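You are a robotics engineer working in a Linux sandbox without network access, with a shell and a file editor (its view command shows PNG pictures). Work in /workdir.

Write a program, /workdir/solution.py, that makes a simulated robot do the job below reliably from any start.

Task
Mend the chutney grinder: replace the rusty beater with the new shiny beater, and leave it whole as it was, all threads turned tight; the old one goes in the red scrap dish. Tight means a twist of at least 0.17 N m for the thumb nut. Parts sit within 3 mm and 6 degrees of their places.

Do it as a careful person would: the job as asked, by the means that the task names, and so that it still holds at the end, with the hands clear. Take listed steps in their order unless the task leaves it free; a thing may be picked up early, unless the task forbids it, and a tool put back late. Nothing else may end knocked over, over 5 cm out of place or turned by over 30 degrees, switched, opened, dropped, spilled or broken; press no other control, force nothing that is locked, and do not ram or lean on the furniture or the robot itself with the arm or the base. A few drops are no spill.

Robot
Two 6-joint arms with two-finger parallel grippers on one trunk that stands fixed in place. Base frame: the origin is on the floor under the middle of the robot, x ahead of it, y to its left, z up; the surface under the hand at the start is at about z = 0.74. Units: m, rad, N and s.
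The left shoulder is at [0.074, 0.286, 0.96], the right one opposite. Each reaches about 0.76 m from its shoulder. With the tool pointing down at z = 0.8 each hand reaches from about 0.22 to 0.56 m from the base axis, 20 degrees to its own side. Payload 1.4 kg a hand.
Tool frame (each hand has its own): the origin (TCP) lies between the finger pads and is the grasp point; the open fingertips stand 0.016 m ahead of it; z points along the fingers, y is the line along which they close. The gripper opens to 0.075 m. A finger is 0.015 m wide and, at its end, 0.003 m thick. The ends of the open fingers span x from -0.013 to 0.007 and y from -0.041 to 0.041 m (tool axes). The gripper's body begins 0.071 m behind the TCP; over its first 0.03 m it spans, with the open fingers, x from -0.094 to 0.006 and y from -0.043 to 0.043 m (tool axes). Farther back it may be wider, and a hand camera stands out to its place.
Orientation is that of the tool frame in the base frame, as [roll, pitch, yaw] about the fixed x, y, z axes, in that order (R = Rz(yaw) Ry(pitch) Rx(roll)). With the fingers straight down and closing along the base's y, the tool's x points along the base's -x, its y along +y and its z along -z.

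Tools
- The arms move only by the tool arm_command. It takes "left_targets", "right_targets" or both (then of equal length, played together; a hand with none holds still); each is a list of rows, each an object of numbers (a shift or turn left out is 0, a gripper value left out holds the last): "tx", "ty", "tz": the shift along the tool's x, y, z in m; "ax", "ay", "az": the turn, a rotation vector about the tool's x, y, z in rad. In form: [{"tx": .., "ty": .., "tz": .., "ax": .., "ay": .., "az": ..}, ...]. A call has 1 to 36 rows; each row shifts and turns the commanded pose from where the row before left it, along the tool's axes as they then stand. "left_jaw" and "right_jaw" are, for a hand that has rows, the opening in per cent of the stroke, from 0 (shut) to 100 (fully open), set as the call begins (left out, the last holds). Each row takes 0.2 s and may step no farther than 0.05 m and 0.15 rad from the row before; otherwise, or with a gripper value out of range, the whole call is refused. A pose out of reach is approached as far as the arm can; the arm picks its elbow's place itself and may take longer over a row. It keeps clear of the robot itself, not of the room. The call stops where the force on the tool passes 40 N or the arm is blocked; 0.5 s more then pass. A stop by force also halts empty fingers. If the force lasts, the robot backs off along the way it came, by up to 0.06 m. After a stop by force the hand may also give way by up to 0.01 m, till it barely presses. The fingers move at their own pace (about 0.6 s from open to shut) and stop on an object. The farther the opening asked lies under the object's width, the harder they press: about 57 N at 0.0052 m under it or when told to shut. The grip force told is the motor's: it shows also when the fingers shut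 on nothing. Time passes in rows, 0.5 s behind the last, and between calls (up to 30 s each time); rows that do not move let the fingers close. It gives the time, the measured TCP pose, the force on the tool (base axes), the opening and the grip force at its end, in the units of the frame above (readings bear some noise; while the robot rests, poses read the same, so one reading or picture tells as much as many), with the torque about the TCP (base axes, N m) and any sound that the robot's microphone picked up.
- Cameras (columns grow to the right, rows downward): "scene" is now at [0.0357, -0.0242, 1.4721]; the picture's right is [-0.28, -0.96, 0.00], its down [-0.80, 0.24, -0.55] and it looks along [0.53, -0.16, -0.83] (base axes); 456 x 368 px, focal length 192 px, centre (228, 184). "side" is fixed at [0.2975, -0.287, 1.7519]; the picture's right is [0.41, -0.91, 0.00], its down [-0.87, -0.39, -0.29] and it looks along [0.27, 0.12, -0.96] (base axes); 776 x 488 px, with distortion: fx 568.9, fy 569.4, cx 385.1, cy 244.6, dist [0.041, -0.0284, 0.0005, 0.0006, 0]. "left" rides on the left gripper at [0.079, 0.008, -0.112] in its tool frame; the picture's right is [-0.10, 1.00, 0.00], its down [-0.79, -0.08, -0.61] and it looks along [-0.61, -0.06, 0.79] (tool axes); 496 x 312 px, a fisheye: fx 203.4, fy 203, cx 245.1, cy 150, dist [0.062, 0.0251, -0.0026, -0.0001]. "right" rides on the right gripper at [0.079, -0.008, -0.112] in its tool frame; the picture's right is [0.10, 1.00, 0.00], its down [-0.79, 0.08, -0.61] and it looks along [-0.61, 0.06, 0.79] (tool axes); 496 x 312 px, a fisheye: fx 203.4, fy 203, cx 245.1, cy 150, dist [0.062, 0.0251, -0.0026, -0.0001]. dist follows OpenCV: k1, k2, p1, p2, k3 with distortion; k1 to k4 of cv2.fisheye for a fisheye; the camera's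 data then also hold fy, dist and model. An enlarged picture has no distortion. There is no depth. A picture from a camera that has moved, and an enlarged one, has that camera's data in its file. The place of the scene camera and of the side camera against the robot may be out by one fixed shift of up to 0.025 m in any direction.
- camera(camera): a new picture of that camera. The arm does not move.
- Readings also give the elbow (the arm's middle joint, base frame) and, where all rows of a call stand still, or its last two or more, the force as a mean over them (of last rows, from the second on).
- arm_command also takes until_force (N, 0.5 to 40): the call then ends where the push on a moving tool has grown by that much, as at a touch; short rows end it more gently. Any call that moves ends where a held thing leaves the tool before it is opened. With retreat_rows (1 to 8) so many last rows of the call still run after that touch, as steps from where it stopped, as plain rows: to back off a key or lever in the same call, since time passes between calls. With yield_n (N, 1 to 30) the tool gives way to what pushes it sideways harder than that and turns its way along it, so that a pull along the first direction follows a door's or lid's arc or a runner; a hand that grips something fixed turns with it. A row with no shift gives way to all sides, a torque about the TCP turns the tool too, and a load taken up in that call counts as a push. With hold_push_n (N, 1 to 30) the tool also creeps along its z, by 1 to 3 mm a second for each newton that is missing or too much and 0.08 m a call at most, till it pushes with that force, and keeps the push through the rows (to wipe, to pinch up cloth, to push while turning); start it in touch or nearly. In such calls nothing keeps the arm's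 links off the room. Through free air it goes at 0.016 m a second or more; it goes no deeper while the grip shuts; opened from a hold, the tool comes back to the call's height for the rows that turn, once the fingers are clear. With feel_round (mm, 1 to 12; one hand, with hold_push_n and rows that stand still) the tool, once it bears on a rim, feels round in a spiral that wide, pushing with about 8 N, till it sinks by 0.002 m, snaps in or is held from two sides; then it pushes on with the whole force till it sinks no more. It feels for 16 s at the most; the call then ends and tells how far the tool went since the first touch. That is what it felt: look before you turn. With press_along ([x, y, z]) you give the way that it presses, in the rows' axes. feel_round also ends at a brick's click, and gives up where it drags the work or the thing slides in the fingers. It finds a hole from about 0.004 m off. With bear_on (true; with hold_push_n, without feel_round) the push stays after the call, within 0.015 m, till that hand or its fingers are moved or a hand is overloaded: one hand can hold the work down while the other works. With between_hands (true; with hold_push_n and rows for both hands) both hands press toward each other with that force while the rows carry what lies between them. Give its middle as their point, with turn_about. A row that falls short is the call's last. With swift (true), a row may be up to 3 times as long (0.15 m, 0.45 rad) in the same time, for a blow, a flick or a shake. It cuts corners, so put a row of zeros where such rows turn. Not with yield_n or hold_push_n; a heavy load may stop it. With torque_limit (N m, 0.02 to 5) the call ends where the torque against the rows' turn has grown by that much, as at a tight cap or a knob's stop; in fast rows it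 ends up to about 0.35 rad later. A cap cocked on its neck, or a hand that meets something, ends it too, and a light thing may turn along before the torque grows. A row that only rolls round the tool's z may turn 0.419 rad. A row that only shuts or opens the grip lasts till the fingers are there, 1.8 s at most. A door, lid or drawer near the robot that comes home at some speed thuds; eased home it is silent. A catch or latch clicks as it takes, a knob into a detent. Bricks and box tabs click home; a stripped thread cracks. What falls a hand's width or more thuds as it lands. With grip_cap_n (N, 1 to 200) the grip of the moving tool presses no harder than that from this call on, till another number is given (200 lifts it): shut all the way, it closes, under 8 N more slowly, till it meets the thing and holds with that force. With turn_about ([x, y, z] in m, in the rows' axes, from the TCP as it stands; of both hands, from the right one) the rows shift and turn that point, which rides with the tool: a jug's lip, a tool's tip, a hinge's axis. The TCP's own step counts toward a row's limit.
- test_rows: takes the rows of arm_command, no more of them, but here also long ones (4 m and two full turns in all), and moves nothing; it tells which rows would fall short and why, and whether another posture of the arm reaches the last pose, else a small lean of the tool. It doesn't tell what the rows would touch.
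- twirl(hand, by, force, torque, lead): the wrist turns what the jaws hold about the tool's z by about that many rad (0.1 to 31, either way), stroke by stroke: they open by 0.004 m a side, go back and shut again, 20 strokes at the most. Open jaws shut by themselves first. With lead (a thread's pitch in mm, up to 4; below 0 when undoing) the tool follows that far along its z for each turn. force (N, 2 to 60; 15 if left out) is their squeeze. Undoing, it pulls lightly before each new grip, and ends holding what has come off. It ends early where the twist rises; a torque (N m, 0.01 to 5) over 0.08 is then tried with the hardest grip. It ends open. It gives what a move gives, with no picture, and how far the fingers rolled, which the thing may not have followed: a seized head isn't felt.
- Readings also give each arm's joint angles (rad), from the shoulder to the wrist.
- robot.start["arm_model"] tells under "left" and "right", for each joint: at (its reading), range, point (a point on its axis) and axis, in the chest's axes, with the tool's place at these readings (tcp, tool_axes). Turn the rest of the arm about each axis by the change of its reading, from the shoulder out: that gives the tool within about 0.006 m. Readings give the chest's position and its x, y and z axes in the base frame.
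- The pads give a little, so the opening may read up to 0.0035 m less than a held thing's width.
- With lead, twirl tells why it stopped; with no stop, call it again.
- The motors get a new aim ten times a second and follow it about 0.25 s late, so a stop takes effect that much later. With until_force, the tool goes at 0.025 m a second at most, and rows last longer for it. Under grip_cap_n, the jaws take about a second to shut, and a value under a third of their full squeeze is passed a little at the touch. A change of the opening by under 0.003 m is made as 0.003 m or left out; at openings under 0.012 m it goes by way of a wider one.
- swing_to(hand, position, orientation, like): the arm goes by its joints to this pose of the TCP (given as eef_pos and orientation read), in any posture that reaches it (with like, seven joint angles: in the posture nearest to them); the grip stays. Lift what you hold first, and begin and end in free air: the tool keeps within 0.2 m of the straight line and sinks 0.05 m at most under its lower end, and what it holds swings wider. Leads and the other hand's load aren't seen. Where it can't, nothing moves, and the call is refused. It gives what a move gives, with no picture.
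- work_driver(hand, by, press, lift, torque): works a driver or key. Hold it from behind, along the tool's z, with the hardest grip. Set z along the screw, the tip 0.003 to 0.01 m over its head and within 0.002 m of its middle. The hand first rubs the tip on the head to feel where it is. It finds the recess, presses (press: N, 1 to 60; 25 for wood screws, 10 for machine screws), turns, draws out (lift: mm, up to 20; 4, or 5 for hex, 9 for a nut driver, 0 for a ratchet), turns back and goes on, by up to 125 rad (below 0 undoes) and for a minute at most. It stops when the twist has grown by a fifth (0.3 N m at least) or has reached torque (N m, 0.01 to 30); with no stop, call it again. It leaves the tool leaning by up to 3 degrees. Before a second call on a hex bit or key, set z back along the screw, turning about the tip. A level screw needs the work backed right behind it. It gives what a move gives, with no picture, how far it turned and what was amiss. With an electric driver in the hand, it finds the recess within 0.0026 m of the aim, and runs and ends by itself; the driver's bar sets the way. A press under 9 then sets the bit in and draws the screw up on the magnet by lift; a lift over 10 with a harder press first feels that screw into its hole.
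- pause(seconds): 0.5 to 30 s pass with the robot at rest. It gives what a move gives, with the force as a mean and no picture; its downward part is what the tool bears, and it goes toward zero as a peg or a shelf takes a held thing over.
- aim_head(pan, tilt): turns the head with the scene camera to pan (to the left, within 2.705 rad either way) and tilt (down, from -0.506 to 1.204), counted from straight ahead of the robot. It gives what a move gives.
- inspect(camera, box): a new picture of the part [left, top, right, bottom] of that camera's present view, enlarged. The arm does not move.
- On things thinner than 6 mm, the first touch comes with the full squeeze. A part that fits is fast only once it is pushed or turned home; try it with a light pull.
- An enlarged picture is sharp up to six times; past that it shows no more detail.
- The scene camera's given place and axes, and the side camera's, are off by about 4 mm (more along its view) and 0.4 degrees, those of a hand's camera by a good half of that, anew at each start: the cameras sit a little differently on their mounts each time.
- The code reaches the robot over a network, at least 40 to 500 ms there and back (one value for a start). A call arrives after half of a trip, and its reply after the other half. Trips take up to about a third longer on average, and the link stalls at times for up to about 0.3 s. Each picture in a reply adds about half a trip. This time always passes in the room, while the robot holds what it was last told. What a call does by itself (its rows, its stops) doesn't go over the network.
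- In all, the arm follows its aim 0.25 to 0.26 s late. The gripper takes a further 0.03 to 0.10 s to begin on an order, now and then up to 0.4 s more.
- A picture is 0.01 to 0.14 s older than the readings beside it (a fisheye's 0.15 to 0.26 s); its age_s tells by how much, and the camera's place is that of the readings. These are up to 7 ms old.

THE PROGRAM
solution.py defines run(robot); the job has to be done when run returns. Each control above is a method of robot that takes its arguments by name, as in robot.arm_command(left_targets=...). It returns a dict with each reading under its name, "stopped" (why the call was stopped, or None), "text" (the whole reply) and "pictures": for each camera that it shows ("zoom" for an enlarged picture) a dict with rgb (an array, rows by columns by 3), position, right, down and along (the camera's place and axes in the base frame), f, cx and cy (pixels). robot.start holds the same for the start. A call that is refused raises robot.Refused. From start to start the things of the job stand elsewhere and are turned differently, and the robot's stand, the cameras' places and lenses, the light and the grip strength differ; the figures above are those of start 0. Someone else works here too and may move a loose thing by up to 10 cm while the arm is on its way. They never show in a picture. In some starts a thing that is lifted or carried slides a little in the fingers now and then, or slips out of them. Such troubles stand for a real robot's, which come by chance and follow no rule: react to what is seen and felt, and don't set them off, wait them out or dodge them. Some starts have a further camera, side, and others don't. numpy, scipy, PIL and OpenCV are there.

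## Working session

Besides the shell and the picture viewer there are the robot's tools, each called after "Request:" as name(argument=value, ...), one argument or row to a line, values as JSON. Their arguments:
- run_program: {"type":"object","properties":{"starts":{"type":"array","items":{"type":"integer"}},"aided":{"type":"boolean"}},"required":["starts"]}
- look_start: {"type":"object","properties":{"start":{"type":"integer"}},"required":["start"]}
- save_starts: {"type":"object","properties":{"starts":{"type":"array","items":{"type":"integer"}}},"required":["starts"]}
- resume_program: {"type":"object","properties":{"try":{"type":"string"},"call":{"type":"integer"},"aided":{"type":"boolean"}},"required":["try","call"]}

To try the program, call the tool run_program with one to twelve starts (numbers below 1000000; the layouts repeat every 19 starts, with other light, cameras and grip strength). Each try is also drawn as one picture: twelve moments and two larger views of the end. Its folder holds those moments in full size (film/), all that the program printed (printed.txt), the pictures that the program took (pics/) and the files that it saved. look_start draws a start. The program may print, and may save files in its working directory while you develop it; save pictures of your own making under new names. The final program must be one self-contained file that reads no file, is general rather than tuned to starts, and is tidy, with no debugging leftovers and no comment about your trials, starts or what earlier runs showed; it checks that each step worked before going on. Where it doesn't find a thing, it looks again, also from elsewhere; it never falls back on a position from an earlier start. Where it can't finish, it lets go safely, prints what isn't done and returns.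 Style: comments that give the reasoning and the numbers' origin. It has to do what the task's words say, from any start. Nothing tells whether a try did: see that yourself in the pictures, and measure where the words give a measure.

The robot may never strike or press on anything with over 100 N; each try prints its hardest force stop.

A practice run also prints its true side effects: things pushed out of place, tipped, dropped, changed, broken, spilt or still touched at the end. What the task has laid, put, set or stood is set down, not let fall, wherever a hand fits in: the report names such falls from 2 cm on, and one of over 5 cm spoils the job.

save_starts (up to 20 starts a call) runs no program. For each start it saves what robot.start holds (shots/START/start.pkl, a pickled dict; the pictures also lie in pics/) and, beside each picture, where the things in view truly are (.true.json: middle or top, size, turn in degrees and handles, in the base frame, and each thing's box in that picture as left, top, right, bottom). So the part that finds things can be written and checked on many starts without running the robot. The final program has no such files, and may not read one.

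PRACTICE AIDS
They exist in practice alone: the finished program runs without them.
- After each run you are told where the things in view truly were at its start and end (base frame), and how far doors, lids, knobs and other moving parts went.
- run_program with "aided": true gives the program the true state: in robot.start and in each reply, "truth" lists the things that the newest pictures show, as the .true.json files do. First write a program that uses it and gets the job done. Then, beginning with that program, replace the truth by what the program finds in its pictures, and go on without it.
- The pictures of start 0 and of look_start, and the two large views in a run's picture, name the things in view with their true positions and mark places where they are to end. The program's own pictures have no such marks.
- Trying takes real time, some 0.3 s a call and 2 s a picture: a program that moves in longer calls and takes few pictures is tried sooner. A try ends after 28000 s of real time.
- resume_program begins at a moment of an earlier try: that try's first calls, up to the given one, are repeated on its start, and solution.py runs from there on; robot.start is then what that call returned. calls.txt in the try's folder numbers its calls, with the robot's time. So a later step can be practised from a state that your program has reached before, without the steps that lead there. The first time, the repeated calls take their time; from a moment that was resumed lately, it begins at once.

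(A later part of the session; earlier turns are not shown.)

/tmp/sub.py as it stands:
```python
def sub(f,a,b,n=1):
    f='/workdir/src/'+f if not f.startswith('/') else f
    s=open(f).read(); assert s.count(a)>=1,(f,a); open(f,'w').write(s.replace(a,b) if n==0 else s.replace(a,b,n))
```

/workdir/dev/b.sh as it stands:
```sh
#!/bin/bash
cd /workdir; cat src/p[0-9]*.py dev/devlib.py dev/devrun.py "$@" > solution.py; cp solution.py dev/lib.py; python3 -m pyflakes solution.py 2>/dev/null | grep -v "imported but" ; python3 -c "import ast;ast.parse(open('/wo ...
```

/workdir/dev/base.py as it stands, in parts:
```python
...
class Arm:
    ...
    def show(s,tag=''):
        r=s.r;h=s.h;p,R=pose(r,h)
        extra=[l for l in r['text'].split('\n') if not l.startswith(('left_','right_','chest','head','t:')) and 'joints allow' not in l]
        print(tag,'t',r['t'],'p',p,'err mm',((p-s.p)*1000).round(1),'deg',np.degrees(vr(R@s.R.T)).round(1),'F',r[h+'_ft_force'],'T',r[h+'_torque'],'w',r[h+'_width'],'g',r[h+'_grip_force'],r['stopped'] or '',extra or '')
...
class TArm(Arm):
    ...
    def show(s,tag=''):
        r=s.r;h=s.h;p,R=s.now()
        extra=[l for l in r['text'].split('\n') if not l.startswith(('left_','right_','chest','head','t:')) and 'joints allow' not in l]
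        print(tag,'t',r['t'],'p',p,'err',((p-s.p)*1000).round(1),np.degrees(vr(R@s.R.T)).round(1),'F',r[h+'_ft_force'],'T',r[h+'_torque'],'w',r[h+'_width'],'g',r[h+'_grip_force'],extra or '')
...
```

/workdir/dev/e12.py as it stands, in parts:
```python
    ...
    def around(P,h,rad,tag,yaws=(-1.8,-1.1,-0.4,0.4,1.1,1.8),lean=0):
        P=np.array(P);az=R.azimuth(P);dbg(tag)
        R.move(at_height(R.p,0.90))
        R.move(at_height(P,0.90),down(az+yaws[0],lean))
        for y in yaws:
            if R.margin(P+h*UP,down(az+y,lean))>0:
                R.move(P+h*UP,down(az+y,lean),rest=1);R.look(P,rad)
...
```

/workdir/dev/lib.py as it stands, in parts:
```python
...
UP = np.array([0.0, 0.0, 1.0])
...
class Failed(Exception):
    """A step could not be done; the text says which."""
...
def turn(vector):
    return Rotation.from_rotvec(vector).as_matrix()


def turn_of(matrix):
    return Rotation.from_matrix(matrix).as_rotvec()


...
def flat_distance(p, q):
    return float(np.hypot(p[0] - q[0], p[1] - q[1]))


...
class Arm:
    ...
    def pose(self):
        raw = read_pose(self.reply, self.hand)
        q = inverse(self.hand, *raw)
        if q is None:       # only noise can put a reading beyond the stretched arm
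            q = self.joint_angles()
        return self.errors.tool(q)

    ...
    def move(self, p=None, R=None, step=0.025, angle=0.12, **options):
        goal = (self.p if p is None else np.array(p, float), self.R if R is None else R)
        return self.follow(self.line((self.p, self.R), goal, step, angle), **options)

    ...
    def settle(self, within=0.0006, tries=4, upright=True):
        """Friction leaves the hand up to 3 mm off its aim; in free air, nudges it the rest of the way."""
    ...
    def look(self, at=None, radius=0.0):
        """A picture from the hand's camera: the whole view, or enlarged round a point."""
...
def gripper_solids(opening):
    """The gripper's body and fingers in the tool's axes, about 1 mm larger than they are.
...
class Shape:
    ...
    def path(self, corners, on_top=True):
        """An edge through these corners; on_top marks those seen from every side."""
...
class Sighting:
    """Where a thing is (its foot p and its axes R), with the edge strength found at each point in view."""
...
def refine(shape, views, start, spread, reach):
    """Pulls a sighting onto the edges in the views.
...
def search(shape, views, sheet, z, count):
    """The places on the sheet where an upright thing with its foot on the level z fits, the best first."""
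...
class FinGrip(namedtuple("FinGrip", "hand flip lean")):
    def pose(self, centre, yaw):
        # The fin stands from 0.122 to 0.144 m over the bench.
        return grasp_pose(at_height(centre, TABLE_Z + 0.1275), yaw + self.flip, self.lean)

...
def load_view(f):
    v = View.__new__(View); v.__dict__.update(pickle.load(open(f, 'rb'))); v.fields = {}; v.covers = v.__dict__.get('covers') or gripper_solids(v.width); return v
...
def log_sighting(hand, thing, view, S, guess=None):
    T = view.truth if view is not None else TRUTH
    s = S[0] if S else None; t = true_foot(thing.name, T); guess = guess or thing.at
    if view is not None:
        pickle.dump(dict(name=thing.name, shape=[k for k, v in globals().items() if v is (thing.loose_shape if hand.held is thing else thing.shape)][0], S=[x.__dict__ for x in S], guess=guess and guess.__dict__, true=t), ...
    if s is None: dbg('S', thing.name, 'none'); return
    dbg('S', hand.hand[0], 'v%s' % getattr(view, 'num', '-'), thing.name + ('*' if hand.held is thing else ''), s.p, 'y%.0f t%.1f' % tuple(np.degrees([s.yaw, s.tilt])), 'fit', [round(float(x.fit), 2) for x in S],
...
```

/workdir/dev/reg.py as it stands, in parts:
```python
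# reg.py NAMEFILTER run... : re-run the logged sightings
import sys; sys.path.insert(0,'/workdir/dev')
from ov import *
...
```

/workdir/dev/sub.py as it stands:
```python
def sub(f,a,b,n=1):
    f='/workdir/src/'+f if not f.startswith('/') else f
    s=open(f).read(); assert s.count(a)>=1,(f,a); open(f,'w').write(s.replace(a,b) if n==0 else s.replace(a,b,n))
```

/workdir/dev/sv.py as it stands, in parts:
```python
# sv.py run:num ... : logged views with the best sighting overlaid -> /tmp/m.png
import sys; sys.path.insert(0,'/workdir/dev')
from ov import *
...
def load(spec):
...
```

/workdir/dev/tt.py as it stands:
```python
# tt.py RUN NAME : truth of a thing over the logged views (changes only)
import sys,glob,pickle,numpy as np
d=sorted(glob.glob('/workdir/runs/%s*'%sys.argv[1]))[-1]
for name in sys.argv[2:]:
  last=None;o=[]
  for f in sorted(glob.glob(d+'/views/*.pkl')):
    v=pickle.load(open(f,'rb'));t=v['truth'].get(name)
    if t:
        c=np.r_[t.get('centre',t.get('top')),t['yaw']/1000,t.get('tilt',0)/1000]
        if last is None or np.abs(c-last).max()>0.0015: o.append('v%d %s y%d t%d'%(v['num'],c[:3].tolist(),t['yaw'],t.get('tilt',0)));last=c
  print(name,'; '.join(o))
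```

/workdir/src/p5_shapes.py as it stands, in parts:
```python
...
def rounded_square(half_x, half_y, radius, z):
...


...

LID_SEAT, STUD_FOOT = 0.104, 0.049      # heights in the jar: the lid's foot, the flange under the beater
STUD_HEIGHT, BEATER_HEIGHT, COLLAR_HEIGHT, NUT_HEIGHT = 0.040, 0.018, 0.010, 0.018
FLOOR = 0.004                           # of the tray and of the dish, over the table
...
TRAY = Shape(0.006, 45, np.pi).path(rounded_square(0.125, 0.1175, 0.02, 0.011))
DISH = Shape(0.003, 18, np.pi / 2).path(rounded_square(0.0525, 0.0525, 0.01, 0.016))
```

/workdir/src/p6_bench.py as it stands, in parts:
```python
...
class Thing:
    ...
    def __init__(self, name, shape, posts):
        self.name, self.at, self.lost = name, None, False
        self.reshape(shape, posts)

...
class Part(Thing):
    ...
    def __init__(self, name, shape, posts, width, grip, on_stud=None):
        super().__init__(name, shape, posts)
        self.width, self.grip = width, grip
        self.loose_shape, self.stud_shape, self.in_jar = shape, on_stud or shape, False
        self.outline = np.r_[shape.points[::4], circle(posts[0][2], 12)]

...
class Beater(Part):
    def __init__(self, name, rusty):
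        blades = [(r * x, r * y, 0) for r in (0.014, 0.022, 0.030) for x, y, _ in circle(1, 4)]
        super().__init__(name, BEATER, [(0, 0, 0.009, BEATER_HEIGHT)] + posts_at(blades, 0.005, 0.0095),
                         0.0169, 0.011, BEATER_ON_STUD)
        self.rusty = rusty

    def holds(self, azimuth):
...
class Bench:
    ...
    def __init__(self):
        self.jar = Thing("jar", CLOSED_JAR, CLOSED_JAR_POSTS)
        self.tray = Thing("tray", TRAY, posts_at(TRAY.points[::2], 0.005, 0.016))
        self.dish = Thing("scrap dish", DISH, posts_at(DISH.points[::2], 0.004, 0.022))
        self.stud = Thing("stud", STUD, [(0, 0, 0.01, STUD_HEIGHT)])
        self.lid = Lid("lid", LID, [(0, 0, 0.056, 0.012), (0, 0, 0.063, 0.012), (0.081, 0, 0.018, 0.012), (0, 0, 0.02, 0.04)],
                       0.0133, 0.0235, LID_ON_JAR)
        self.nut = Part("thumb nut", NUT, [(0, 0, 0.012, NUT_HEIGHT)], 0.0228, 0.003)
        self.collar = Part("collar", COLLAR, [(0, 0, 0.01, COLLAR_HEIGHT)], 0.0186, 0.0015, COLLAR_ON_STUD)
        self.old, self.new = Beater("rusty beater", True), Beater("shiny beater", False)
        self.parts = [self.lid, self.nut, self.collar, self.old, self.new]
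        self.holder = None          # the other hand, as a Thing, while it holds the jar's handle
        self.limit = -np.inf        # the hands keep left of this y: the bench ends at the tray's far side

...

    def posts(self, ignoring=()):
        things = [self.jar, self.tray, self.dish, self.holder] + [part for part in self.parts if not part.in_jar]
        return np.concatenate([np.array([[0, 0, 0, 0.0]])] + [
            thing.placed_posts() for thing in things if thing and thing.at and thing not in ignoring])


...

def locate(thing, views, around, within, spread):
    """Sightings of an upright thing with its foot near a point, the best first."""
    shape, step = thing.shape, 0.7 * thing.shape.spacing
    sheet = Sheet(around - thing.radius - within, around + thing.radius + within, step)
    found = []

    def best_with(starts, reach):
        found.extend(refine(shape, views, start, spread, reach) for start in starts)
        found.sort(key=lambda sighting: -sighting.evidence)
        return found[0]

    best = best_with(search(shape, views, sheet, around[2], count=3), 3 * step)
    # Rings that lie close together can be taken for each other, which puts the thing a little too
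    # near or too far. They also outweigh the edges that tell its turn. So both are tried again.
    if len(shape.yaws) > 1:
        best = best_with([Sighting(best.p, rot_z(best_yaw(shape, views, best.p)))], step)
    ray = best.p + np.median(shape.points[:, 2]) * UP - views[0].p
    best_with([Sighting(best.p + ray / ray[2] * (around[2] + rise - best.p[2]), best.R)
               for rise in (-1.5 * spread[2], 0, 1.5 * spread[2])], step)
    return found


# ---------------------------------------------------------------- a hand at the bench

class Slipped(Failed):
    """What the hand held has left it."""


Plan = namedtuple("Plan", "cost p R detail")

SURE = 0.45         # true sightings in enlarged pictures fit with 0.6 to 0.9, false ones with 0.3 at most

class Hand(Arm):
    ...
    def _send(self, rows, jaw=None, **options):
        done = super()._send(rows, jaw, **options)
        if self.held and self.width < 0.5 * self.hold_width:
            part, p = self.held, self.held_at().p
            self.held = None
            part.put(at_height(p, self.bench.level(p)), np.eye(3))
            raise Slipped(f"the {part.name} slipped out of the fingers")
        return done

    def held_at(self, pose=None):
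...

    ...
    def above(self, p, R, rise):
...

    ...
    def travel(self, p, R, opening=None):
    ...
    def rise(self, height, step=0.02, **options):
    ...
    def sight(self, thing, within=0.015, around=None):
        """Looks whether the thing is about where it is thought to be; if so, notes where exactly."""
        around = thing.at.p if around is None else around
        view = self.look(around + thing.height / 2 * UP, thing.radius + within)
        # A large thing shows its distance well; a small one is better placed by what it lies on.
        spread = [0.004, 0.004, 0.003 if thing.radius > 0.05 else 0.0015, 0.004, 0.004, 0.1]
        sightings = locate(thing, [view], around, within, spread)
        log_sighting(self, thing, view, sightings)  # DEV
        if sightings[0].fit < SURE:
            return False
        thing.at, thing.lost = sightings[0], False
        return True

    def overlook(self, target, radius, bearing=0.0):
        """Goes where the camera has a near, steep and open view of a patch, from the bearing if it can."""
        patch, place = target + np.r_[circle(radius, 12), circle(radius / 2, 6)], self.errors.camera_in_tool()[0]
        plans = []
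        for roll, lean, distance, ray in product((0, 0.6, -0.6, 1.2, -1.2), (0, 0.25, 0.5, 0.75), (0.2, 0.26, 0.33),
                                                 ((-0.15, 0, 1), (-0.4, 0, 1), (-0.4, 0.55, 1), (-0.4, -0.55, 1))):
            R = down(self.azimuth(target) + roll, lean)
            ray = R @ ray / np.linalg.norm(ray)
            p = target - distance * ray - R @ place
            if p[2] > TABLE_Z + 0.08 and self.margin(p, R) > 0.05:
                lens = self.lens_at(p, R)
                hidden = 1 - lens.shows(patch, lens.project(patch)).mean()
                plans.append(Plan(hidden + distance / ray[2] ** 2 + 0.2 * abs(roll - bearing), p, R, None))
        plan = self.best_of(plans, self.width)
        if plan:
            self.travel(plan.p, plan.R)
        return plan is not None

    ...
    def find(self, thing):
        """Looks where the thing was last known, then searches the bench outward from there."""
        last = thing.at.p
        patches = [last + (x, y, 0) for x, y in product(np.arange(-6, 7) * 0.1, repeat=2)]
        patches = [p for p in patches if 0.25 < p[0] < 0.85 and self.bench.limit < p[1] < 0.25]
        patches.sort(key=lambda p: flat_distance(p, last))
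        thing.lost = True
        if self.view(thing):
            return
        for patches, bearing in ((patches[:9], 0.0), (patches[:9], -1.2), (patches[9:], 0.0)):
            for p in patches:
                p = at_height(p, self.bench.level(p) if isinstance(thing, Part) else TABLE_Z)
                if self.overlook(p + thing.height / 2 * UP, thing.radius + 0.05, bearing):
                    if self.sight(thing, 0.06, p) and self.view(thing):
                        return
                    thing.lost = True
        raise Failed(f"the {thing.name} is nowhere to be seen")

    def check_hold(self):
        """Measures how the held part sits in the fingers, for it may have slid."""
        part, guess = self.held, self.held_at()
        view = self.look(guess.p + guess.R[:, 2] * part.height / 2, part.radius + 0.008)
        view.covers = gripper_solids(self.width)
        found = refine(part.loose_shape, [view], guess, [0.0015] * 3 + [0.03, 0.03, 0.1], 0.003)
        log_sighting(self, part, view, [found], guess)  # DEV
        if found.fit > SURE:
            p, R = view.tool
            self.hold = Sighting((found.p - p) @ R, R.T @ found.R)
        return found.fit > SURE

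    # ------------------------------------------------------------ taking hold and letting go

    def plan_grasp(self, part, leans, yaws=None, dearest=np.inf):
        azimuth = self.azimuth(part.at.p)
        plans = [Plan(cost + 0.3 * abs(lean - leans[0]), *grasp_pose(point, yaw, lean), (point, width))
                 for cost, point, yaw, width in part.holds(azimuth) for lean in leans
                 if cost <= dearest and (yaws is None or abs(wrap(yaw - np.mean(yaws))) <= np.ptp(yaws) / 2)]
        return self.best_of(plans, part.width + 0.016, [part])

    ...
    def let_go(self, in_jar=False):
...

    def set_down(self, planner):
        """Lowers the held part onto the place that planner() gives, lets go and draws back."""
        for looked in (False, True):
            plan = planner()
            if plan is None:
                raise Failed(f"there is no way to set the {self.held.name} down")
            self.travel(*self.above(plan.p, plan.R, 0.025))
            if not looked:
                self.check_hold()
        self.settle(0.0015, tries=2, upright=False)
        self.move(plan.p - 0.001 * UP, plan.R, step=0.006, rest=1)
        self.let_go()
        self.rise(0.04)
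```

```bash
cd /workdir && grep -n -A9 "v33 lid" runs/040_start1/out.txt | cut -c1-220; python3 dev/tt.py 040_start1 'chutney jar lid' 'brass tray'; python3 dev/tt.py 040_start3 'chutney jar lid' 'brass tray';  python3 dev/tt.py 037 'chutney jar lid' 'brass tray'; python3 dev/sv.py 2 1.0 040_start1:33 040_start1:58
```

```text
145:S r v33 lid* [ 0.4455 -0.4247  0.7701] y162 t1.2 fit [0.9] dguess [ 0.4 -0.4 -0.4] dtrue [-2.6  2.9  1.1] y1 t1
146-  . r t225.6 n1 {'swing': 1} [ 0.4443 -0.4238  0.8077] e [-0.2 -0.3  1.4] [-0.4 -0.1 -0.4] F [-0.1  0.4  0.7] T [-0.02  0.01 -0.02] w 0.0132 g 50.9 
147-  . r t230.3 n20  [ 0.4442 -0.4232  0.8082] e [-0.2  0.4  1.8] [-0.1 -0.1 -0.2] F [-3.3  0.   0.4] T [ 0.02  0.01 -0.04] w 0.0132 g 52.2 
148-  . r t232.2 n6  [ 0.4448 -0.4235  0.7825] e [0.4 0.2 2. ] [-0.1 -0.1 -0.2] F [-4.2  1.   2.3] T [-0.06  0.01 -0.03] w 0.0132 g 51.4 
149-  . r t234.2 n3 {'jaw': 38.93} [ 0.4447 -0.4234  0.783 ] e [0.2 0.3 2.5] [-0.  -0.1 -0.3] F [ 0.3 -0.3  0.2] T [0.02 0.   0.02] w 0.0291 g 0.0 
150-  . r t235.7 n3  [ 0.4451 -0.4233  0.819 ] e [ 0.6  0.3 -1.5] [-0.  -0.1 -0.3] F [ 5.5 -1.7 -1. ] T [-0.03 -0.01  0.03] w 0.0291 g 0.1 
151-STEP 5 take off the thumb nut t235.7 cpu 61
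152-  . r t236.8 n1 {'swing': 1} [ 0.4448 -0.4233  0.819 ] e [ 0.3  0.3 -1.5] [-0.  -0.  -0.3] F [ 5.2 -1.  -1.1] T [-0.02  0.01 -0.01] w 0.0291 g 0.0 
153-  . r t241.9 n22 {'jaw': 51.73} [ 0.4085 -0.09    0.8771] e [-0.7  0.8  2. ] [ 0.2 -0.1  0.2] F [ 0.8 -0.5  1. ] T [-0.01  0.03  0.03] w 0.0392 g 0.0 
154-  view 34 r
chutney jar lid v1 [0.369, -0.11, 0.864] y-127 t0; v29 [0.402, -0.082, 0.864] y135 t0; v33 [0.432, -0.422, 0.789] y161 t1; v34 [0.432, -0.43, 0.764] y178 t0; v59 [0.403, -0.084, 0.899] y134 t7; v60 [0.401, -0.083, 0.864] y134 t0; v62 [0.368, -0.113, 0.864] y-128 t0
brass tray v1 [0.448, -0.383, 0.748] y-90 t0
chutney jar lid v1 [0.5, 0.078, 0.864] y-72 t0; v29 [0.47, 0.021, 0.864] y-84 t0; v31 [0.469, 0.019, 0.864] y-96 t0; v33 [0.424, -0.099, 0.864] y-46 t0; v35 [0.406, -0.082, 0.864] y134 t0; v39 [0.419, -0.353, 0.784] y153 t0; v40 [0.42, -0.353, 0.764] y153 t0; v66 [0.41, -0.081, 0.896] y135 t7; v67 [0.409, -0.08, 0.864] y134 t0; v69 [0.422, -0.117, 0.864] y-88 t0; v71 [0.495, 0.076, 0.864] y-73 t0
brass tray v1 [0.448, -0.333, 0.748] y-90 t0
chutney jar lid v1 [0.393, -0.013, 0.864] y-72 t0; v29 [0.403, -0.071, 0.864] y133 t0; v35 [0.385, -0.372, 0.798] y165 t0; v36 [0.382, -0.371, 0.764] y165 t0; v65 [0.407, -0.069, 0.894] y133 t7; v66 [0.408, -0.069, 0.89] y133 t7; v67 [0.408, -0.068, 0.892] y132 t6
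brass tray v1 [0.398, -0.333, 0.748] y-90 t0
```

View /tmp/m.png

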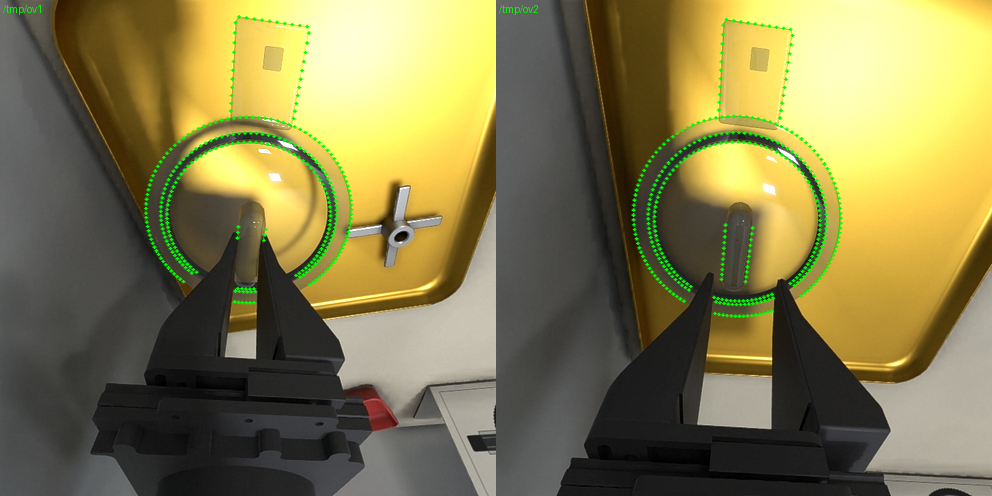

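```bash
cd /workdir
cat > /tmp/e.py <<'E'
import sys; sys.path.insert(0,'/workdir/dev')
from sub import sub
sub('p5_shapes.py','rounded_square(0.0525, 0.0525, 0.01, 0.016)','rounded_square(0.0525, 0.0525, 0.013, 0.022)')
sub('p5_shapes.py','LID_SEAT, STUD_FOOT = 0.104, 0.049 ','LID_SEAT, STUD_FOOT = 0.104, 0.048 ')
sub('p5_shapes.py','NUT_HEIGHT = 0.040,','NUT_HEIGHT = 0.0385,')
E
python3 /tmp/e.py; python3 dev/reg.py 'beater|collar|stud' 040_start1 040_start3 037 -v > /tmp/a.txt; dev/b.sh; python3 dev/reg.py 'beater|collar|stud' 040_start1 040_start3 037 -v > /tmp/b.txt; paste /tmp/a.txt <(cut -d[ -f2 /tmp/b.txt) | grep STUD; grep -A12 "v52 collar" runs/040_start1/out.txt | cut -c1-200; nproc
```

```text
s/040_start1 39 r COLLAR_ON_STUD [-4.6  3.  -1.2] y0 f0.59 e52/2 	-5.1  2.9 -0.5] y0 f0.73 e74/1 
s/040_start1 41 r BEATER_ON_STUD [-3.1  4.4 -3.3] y-0 f0.59 e116/35 	-4.7  2.8 -0.7] y0 f0.61 e122/38 
s/040_start1 49 r BEATER_ON_STUD [-2.2  3.1 -3.4] y-0 f0.64 e139/34 	-2.9  2.5 -1.8] y-0 f0.68 e155/44 
s/040_start1 52 r COLLAR_ON_STUD [-4.8  1.3 -0.8] y0 f0.61 e58/-9 	-4.7  1.5 -1.8] y0 f0.73 e77/-9 
s/040_start3 45 r COLLAR_ON_STUD [-3.3  0.9  2.4] y0 f0.61 e54/7 	-3.6  1.   2.8] y0 f0.73 e74/6 
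s/040_start3 46 r COLLAR_ON_STUD [-3.4  1.2  1.9] y0 f0.59 e52/5 	-4.3  0.8  3.2] y0 f0.72 e72/0 
s/040_start3 48 r BEATER_ON_STUD [-2.1  3.5 -1.1] y1 f0.53 e93/-8 BAD	-3.8  1.4  2.1] y1 f0.54 e98/27 BAD
s/040_start3 56 r BEATER_ON_STUD [-3.4  1.6  1.8] y1 f0.61 e127/29 	-3.2  1.7  1.5] y1 f0.66 e147/41 
s/040_start3 59 r COLLAR_ON_STUD [-3.   1.5  1.1] y0 f0.75 e82/-4 	-3.2  1.1  2.4] y0 f0.68 e68/-4 
s/037_start5 41 r COLLAR_ON_STUD [-1.5 -8.4 -1.7] y0 f0.62 e56/4 	-1.8 -8.5 -1.3] y0 f0.75 e77/2 
s/037_start5 43 r BEATER_ON_STUD [-0.7 -6.9 -3.7] y1 f0.56 e104/38 	-2.2 -8.4 -1.3] y1 f0.59 e113/39 
s/037_start5 51 r BEATER_ON_STUD [-0.7 -8.3 -1.5] y1 f0.62 e129/34 	-0.6 -8.3 -1.7] y1 f0.65 e142/43 
s/037_start5 59 r COLLAR_ON_STUD [ -0.6 -10.2  -0.9] y0 f0.77 e85/-12 	 -0.7 -10.4  -0.1] y0 f0.70 e72/-8 
S r v52 collar [ 0.4122 -0.0907  0.8072] y2 t0.5 fit [0.61, 0.6, 0.59, 0.59, 0.23, 0.23] dguess [-1.6 -1.8  2.4] dtrue [-4.8  1.3 -0.8] y72 t0
  . r t604.0 n1  [ 0.4112 -0.093   0.8713] e [-0.8 -1.3  1.5] [-0.   0.1 -0.3] F [ 0.5  1.3 -0.5] T [-0.04 -0.01 -0.01] w 0.023 g 50.8 
  . r t605.6 n4  [ 0.4118 -0.0927  0.8505] e [-0.2 -1.   0.7] [-0.1  0.1 -0.3] F [-3.9 -2.8  0. ] T [-0.05 -0.02 -0.06] w 0.023 g 51.3 
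  . r t606.7 n2  [ 0.4129 -0.0918  0.8501] e [ 1.  -0.1  0.3] [-0.1 -0.1 -0.3] F [-4.1 -1.9 -0.6] T [-0.03 -0.02  0.01] w 0.023 g 51.1 
  . r t607.9 n2  [ 0.4127 -0.0917  0.8502] e [ 0.8 -0.   0.4] [-0.1 -0.1 -0.3] F [1.2 0.3 0. ] T [-0.02 -0.02 -0.07] w 0.023 g 50.7 
  . r t609.0 n2  [ 0.4112 -0.0915  0.8495] e [-0.7  0.2 -0.3] [-0.2  0.1 -0.2] F [ 2.3  2.4 -0.6] T [-0.06  0.01 -0.02] w 0.023 g 51.0 
  . r t610.1 n2  [ 0.4117 -0.0924  0.849 ] e [-0.2 -0.7 -0.8] [-0.1  0.1 -0.3] F [ 0.  -0.6 -1.3] T [-0.02 -0.06 -0.02] w 0.023 g 50.8 
  . r t612.1 n6  [ 0.4122 -0.0918  0.8416] e [ 0.3 -0.1  4.8] [-0.  -0.2 -0.2] F [ 3.9  2.3 10.7] T [-0.07  0.11 -0.02] w 0.023 g 51.7 
  . r t616.6 n19  [ 0.4124 -0.0874  0.8408] e [0.4 4.3 4. ] [0.9 0.  0.2] F [3.8 1.9 7.4] T [-0.25  0.29  0.07] w 0.023 g 50.6 
  . r t617.6 n1  [ 0.412  -0.0875  0.8415] e [0.  4.2 0.7] [ 0.9 -0.1  0. ] F [5.5 1.2 0.4] T [-0.07  0.24  0.05] w 0.023 g 51.3 
  . r t618.9 n3  [ 0.4114 -0.0891  0.8425] e [-0.5  2.6 -2.3] [ 0.7  0.2 -0. ] F [ 1.1  0.6 -5.3] T [0.22 0.04 0.  ] w 0.023 g 50.9 
  . r t620.3 n3  [ 0.4117 -0.0904  0.8448] e [-0.3  1.3 -4. ] [ 0.3  0.3 -0. ] F [-1.1 -0.2 -7.4] T [ 0.18 -0.06 -0.03] w 0.023 g 51.2 
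  . r t621.4 n2  [ 0.4106 -0.0906  0.8417] e [-1.3  1.1  1. ] [ 0.3  0.4 -0. ] F [4.1 1.5 2. ] T [ 0.1  -0.05 -0.07] w 0.023 g 50.7 
2
```

```bash
cd /workdir && cp -r src /workdir/dev/src_ctx5 && cat > /tmp/e.py <<'E'
import sys; sys.path.insert(0,'/workdir/dev')
from sub import sub
f='p6_bench.py'
sub(f,'''    def __init__(self, name, rusty):
''','''    def __init__(self, name):
''')
sub(f,'''        self.rusty = rusty
''','')
sub(f,'Beater("rusty beater", True), Beater("shiny beater", False)','Beater("rusty beater"), Beater("shiny beater")')
sub(f,'''    def posts(self, ignoring=()):''','''    def lying_besides(self, thing):
        """The other parts that are known to lie loose somewhere."""
        return [part for part in self.parts if part.at and part is not thing and not part.in_jar]

    def posts(self, ignoring=()):''')
sub(f,'''def locate(thing, views, around, within, spread):
    """Sightings of an upright thing with its foot near a point, the best first."""''','''def locate(thing, views, around, within, spread, taken=()):
    """Sightings of an upright thing with its foot near a point but not on one that is taken, the best first."""''')
sub(f,'''    best = best_with(search(shape, views, sheet, around[2], count=3), 3 * step)
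''','''    guesses = search(shape, views, sheet, around[2], count=40)
    guesses.sort(key=lambda guess: any(flat_distance(guess.p, p) < 0.012 for p in taken))
    best = best_with(guesses[:3], 3 * step)
''')
sub(f,'''        sightings = locate(thing, [view], around, within, spread)
''','''        # The two beaters look alike, and their hubs like the collar.
        taken = [part.at.p for part in self.bench.lying_besides(thing) if part is not self.held and thing.radius < 0.05]
        sightings = locate(thing, [view], around, within, spread, taken)
''')
sub(f,'''        thing.lost = True
        if self.view(thing):
            return
''','''        if thing.in_jar:
            if any(self.overlook(thing.middle, thing.radius, bearing) and self.sight(thing) for bearing in (0, -0.6, 0.6)):
                return
            raise Failed(f"the {thing.name} is not in its place")
        thing.lost = True
        if self.view(thing):
            return
''')
sub(f,'''        self.name, self.at, self.lost = name, None, False''','''        self.name, self.at, self.lost, self.in_jar = name, None, False, False''')
sub(f,'''        self.loose_shape, self.stud_shape, self.in_jar = shape, on_stud or shape, False''','''        self.loose_shape, self.stud_shape = shape, on_stud or shape''')
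sub(f,'''class Slipped(Failed):
    """What the hand held has left it."""
''','''class Slipped(Failed):
    """What the hand held has left it."""

    def __init__(self, part):
        super().__init__(f"the {part.name} slipped out of the fingers")
        self.part = part
''')
sub(f,'''            raise Slipped(f"the {part.name} slipped out of the fingers")''','''            raise Slipped(part)''')
a=open('/workdir/src/'+f).read()
i=a.index('    def check_hold(self):'); j=a.index('    # ------------------------------------------------------------ taking hold and letting go')
a=a[:i]+'''    def check_hold(self):
        """Measures how the held part sits in the fingers, for it may have slid. False if it doesn't show."""
        part, guess = self.held, self.held_at()
        view = self.look(guess.p + guess.R[:, 2] * part.height / 2, part.radius + 0.012)
        view.covers = gripper_solids(self.width)
        found = measure_hold(part.loose_shape, view, guess)
        log_sighting(self, part, view, [found], guess)  # DEV
        if found.fit > SURE:
            p, R = view.tool
            self.hold = Sighting((found.p - p) @ R, R.T @ found.R)
        return found.fit > SURE

'''+a[j:]
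i=a.index('    def set_down(self, planner):')
a=a[:i]+'''    def set_down(self, planner, onto):
        """Lowers the held part onto the place that planner() gives in the tray or dish, lets go and draws back."""
        def hover():
            plan = planner()
            if plan is None:
                raise Failed(f"there is no way to set the {self.held.name} down")
            self.travel(*self.above(plan.p, plan.R, 0.025))
            return plan

        for _ in range(4):
            plan, before = hover(), self.held_at()
            self.check_hold()
            if not self.still_there(onto):
                self.find(onto)
                continue
            after = self.held_at()
            if np.linalg.norm(after.p - before.p) > 0.002 or np.linalg.norm(turn_of(after.R @ before.R.T)) > 0.06:
                plan = hover()
            self.settle(0.0015, tries=2, upright=False)
            self.move(plan.p - 0.001 * UP, plan.R, step=0.006, rest=1)
            if self.pose()[0][2] < plan.p[2] + 0.005:
                self.let_go()
                self.rise(0.04)
                return
            self.rise(0.04)     # something lies under it, so a part has been moved
            for part in self.bench.lying_besides(self.held):
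                self.find(part)
        raise Failed(f"the {self.held.name} doesn't come down on the {onto.name}")
'''
a=a.replace('''    def overlook(self, target''','''    def still_there(self, thing):
        """Whether a large thing's edges, as far as they show from here, are where they were."""
        view = self.look()
        found = refine(thing.shape, [view], thing.at, [0.003] * 3 + [0.004, 0.004, 0.02], 0.005)
        log_sighting(self, thing, view, [found])  # DEV
        return found.fit > SURE and flat_distance(found.p, thing.at.p) < 0.008

    def overlook(self, target''')
a=a.replace('''# ---------------------------------------------------------------- a hand at the bench
''','''def measure_hold(shape, view, guess):
    """A held part can slide between the pads: along them, and round the line that they close on."""
    p, R = view.tool
    found = refine(shape, [view], guess, [0.0015] * 3 + [0.03, 0.03, 0.1], 0.003)
    pads, slid = p + R @ (0, 0, 0.012), []
    for x, z, pitch in product((-0.005, 0, 0.005), (0, 0.005), (-0.25, 0, 0.25)):
        tip = turn(pitch * R[:, 1])
        start = Sighting(pads + tip @ (guess.p - pads) + R @ (x, 0, z), tip @ guess.R)
        slid.append(refine(shape, [view], start, [0.003] * 3 + [0.1] * 3, 0.003))
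    slid = max(slid, key=lambda sighting: sighting.evidence)
    slid = max([slid, refine(shape, [view], slid, [0.003] * 3 + [0.1] * 3, 0.002)], key=lambda sighting: sighting.evidence)
    return slid if slid.evidence > 1.2 * found.evidence + 3 else found


# ---------------------------------------------------------------- a hand at the bench
''')
open('/workdir/src/'+f,'w').write(a)
E
python3 /tmp/e.py; dev/b.sh; cat > /tmp/h1.py <<'E'
import sys; sys.path.insert(0,'/workdir/dev')
from sv import *
rng=np.random.default_rng(0)
for run in ('040_start1','040_start3','037'):
  d=sorted(glob.glob('/workdir/runs/%s*'%run))[-1]
  for f in sorted(glob.glob(d+'/views/*.s')):
    s=pickle.load(open(f,'rb'))
    if len(s['S'])!=1: continue
    v=load_view(f[:-2]+'.pkl'); v.covers=gripper_solids(v.width); sh=getattr(lib,s['shape']); g=Sighting(s['guess']['p'],s['guess']['R'])
    t0=time.time(); base=measure_hold(sh,v,g); dt=time.time()-t0; p,R=v.tool; pads=p+R@(0,0,.012); o=[]
    for k in range(5):
        tip=turn(rng.uniform(-.3,.3)*R[:,1]); sft=R@(rng.uniform(-.005,.005),0,-rng.uniform(0,.006))
        r=measure_hold(sh,v,Sighting(pads+tip@(g.p-pads)+sft,tip@g.R))
        o.append('%.1f/%.0f/%.2f'%(np.linalg.norm(r.p-base.p)*1e3,np.degrees(np.arccos(min(1,r.R[:,2]@base.R[:,2]))),r.fit))
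    print(run[-6:],v.num,s['shape'],'%.1f %.2f %.1fs'%(np.linalg.norm(base.p-s['S'][0]['p'])*1e3,base.fit,dt),*o)
E
python3 /tmp/h1.py
```

```text
start1 27 BEATER 0.0 0.70 0.2s 1.7/3/0.64 0.0/0/0.70 0.8/0/0.66 0.1/0/0.70 0.0/0/0.70
start1 33 LID 0.0 0.90 0.2s 0.1/1/0.89 0.1/0/0.90 0.0/0/0.90 0.2/0/0.90 0.0/0/0.90
start1 38 NUT 0.0 0.75 0.1s 0.1/0/0.75 0.1/0/0.75 0.5/0/0.75 0.0/0/0.75 0.1/0/0.75
start1 40 COLLAR 0.0 0.71 0.1s 0.0/0/0.72 0.4/0/0.71 0.1/0/0.71 0.2/1/0.69 0.1/0/0.72
start1 43 BEATER 0.0 0.75 0.2s 0.2/0/0.74 0.3/0/0.74 0.1/0/0.75 0.1/0/0.75 0.3/0/0.73
start1 45 BEATER 0.0 0.73 0.2s 0.5/0/0.74 0.0/0/0.74 0.4/0/0.73 0.4/0/0.74 0.0/0/0.74
start1 48 COLLAR 0.0 0.73 0.1s 0.5/0/0.74 0.3/0/0.74 0.4/0/0.73 0.4/0/0.73 0.3/0/0.74
start1 51 NUT 0.0 0.79 0.1s 0.1/0/0.79 0.1/0/0.79 0.1/0/0.79 0.1/0/0.79 0.1/0/0.79
start1 59 LID 0.0 0.79 0.2s 0.1/0/0.79 0.1/0/0.79 0.0/0/0.79 0.1/1/0.78 0.0/0/0.79
start3 27 BEATER 0.0 0.71 0.2s 0.5/0/0.71 0.1/0/0.71 0.5/0/0.71 0.1/0/0.71 0.1/0/0.71
start3 39 LID 0.0 0.83 0.2s 0.0/0/0.83 0.2/0/0.82 0.0/0/0.83 0.0/0/0.83 0.1/0/0.83
start3 44 NUT 0.0 0.68 0.1s 0.1/0/0.68 0.1/0/0.69 0.2/0/0.68 0.2/0/0.69 0.2/0/0.68
start3 47 COLLAR 0.0 0.72 0.1s 0.7/0/0.73 0.8/0/0.73 0.7/0/0.70 0.7/0/0.73 0.6/0/0.73
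start3 50 BEATER 0.0 0.75 0.2s 0.3/0/0.75 0.1/0/0.75 0.0/0/0.75 0.6/0/0.75 0.1/0/0.75
start3 52 BEATER 0.0 0.73 0.2s 0.1/2/0.67 0.0/0/0.73 0.1/0/0.73 0.2/0/0.73 0.1/0/0.73
start3 55 COLLAR 0.0 0.71 0.1s 0.5/0/0.69 0.5/0/0.70 0.6/0/0.70 0.1/0/0.73 0.1/0/0.72
start3 58 NUT 0.0 0.75 0.1s 0.1/0/0.75 0.3/0/0.74 0.4/0/0.74 0.1/0/0.75 0.0/0/0.75
start3 66 LID 0.0 0.70 0.2s 0.1/0/0.70 0.0/0/0.70 0.1/1/0.70 0.1/0/0.70 0.0/0/0.70
037 27 BEATER 0.0 0.70 0.2s 0.1/0/0.71 0.1/0/0.71 0.1/0/0.71 0.1/0/0.71 0.1/0/0.71
037 35 LID 5.5 0.87 0.2s 0.0/0/0.87 0.0/0/0.87 1.6/5/0.77 0.0/0/0.87 0.1/0/0.87
037 40 NUT 0.0 0.70 0.1s 0.3/0/0.70 0.3/0/0.70 0.7/0/0.69 0.1/0/0.70 0.3/0/0.70
037 42 COLLAR 0.0 0.73 0.1s 0.0/0/0.74 0.1/0/0.74 0.2/0/0.74 0.3/0/0.74 0.2/0/0.74
037 45 BEATER 0.0 0.68 0.2s 0.3/0/0.68 0.1/0/0.68 0.1/0/0.68 0.1/0/0.68 1.0/1/0.67
037 47 BEATER 0.0 0.70 0.2s 0.1/0/0.70 3.2/1/0.66 0.1/0/0.70 0.1/0/0.70 0.1/0/0.70
037 50 COLLAR 0.0 0.72 0.1s 0.2/0/0.73 0.5/0/0.73 0.0/0/0.73 0.1/0/0.73 0.4/2/0.68
037 58 NUT 0.0 0.79 0.1s 0.1/0/0.80 0.0/0/0.78 0.1/0/0.80 0.7/1/0.76 0.3/0/0.78
037 65 LID 0.0 0.74 0.1s 0.1/0/0.74 0.1/0/0.74 0.2/1/0.74 0.1/0/0.75 0.0/0/0.74
037 66 LID 0.0 0.74 0.2s 0.0/0/0.74 0.0/0/0.74 0.1/0/0.73 0.0/0/0.74 0.0/0/0.74
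037 67 LID 0.0 0.74 0.1s 0.2/0/0.74 1.0/4/0.68 0.0/0/0.74 0.2/1/0.73 0.4/1/0.70
```

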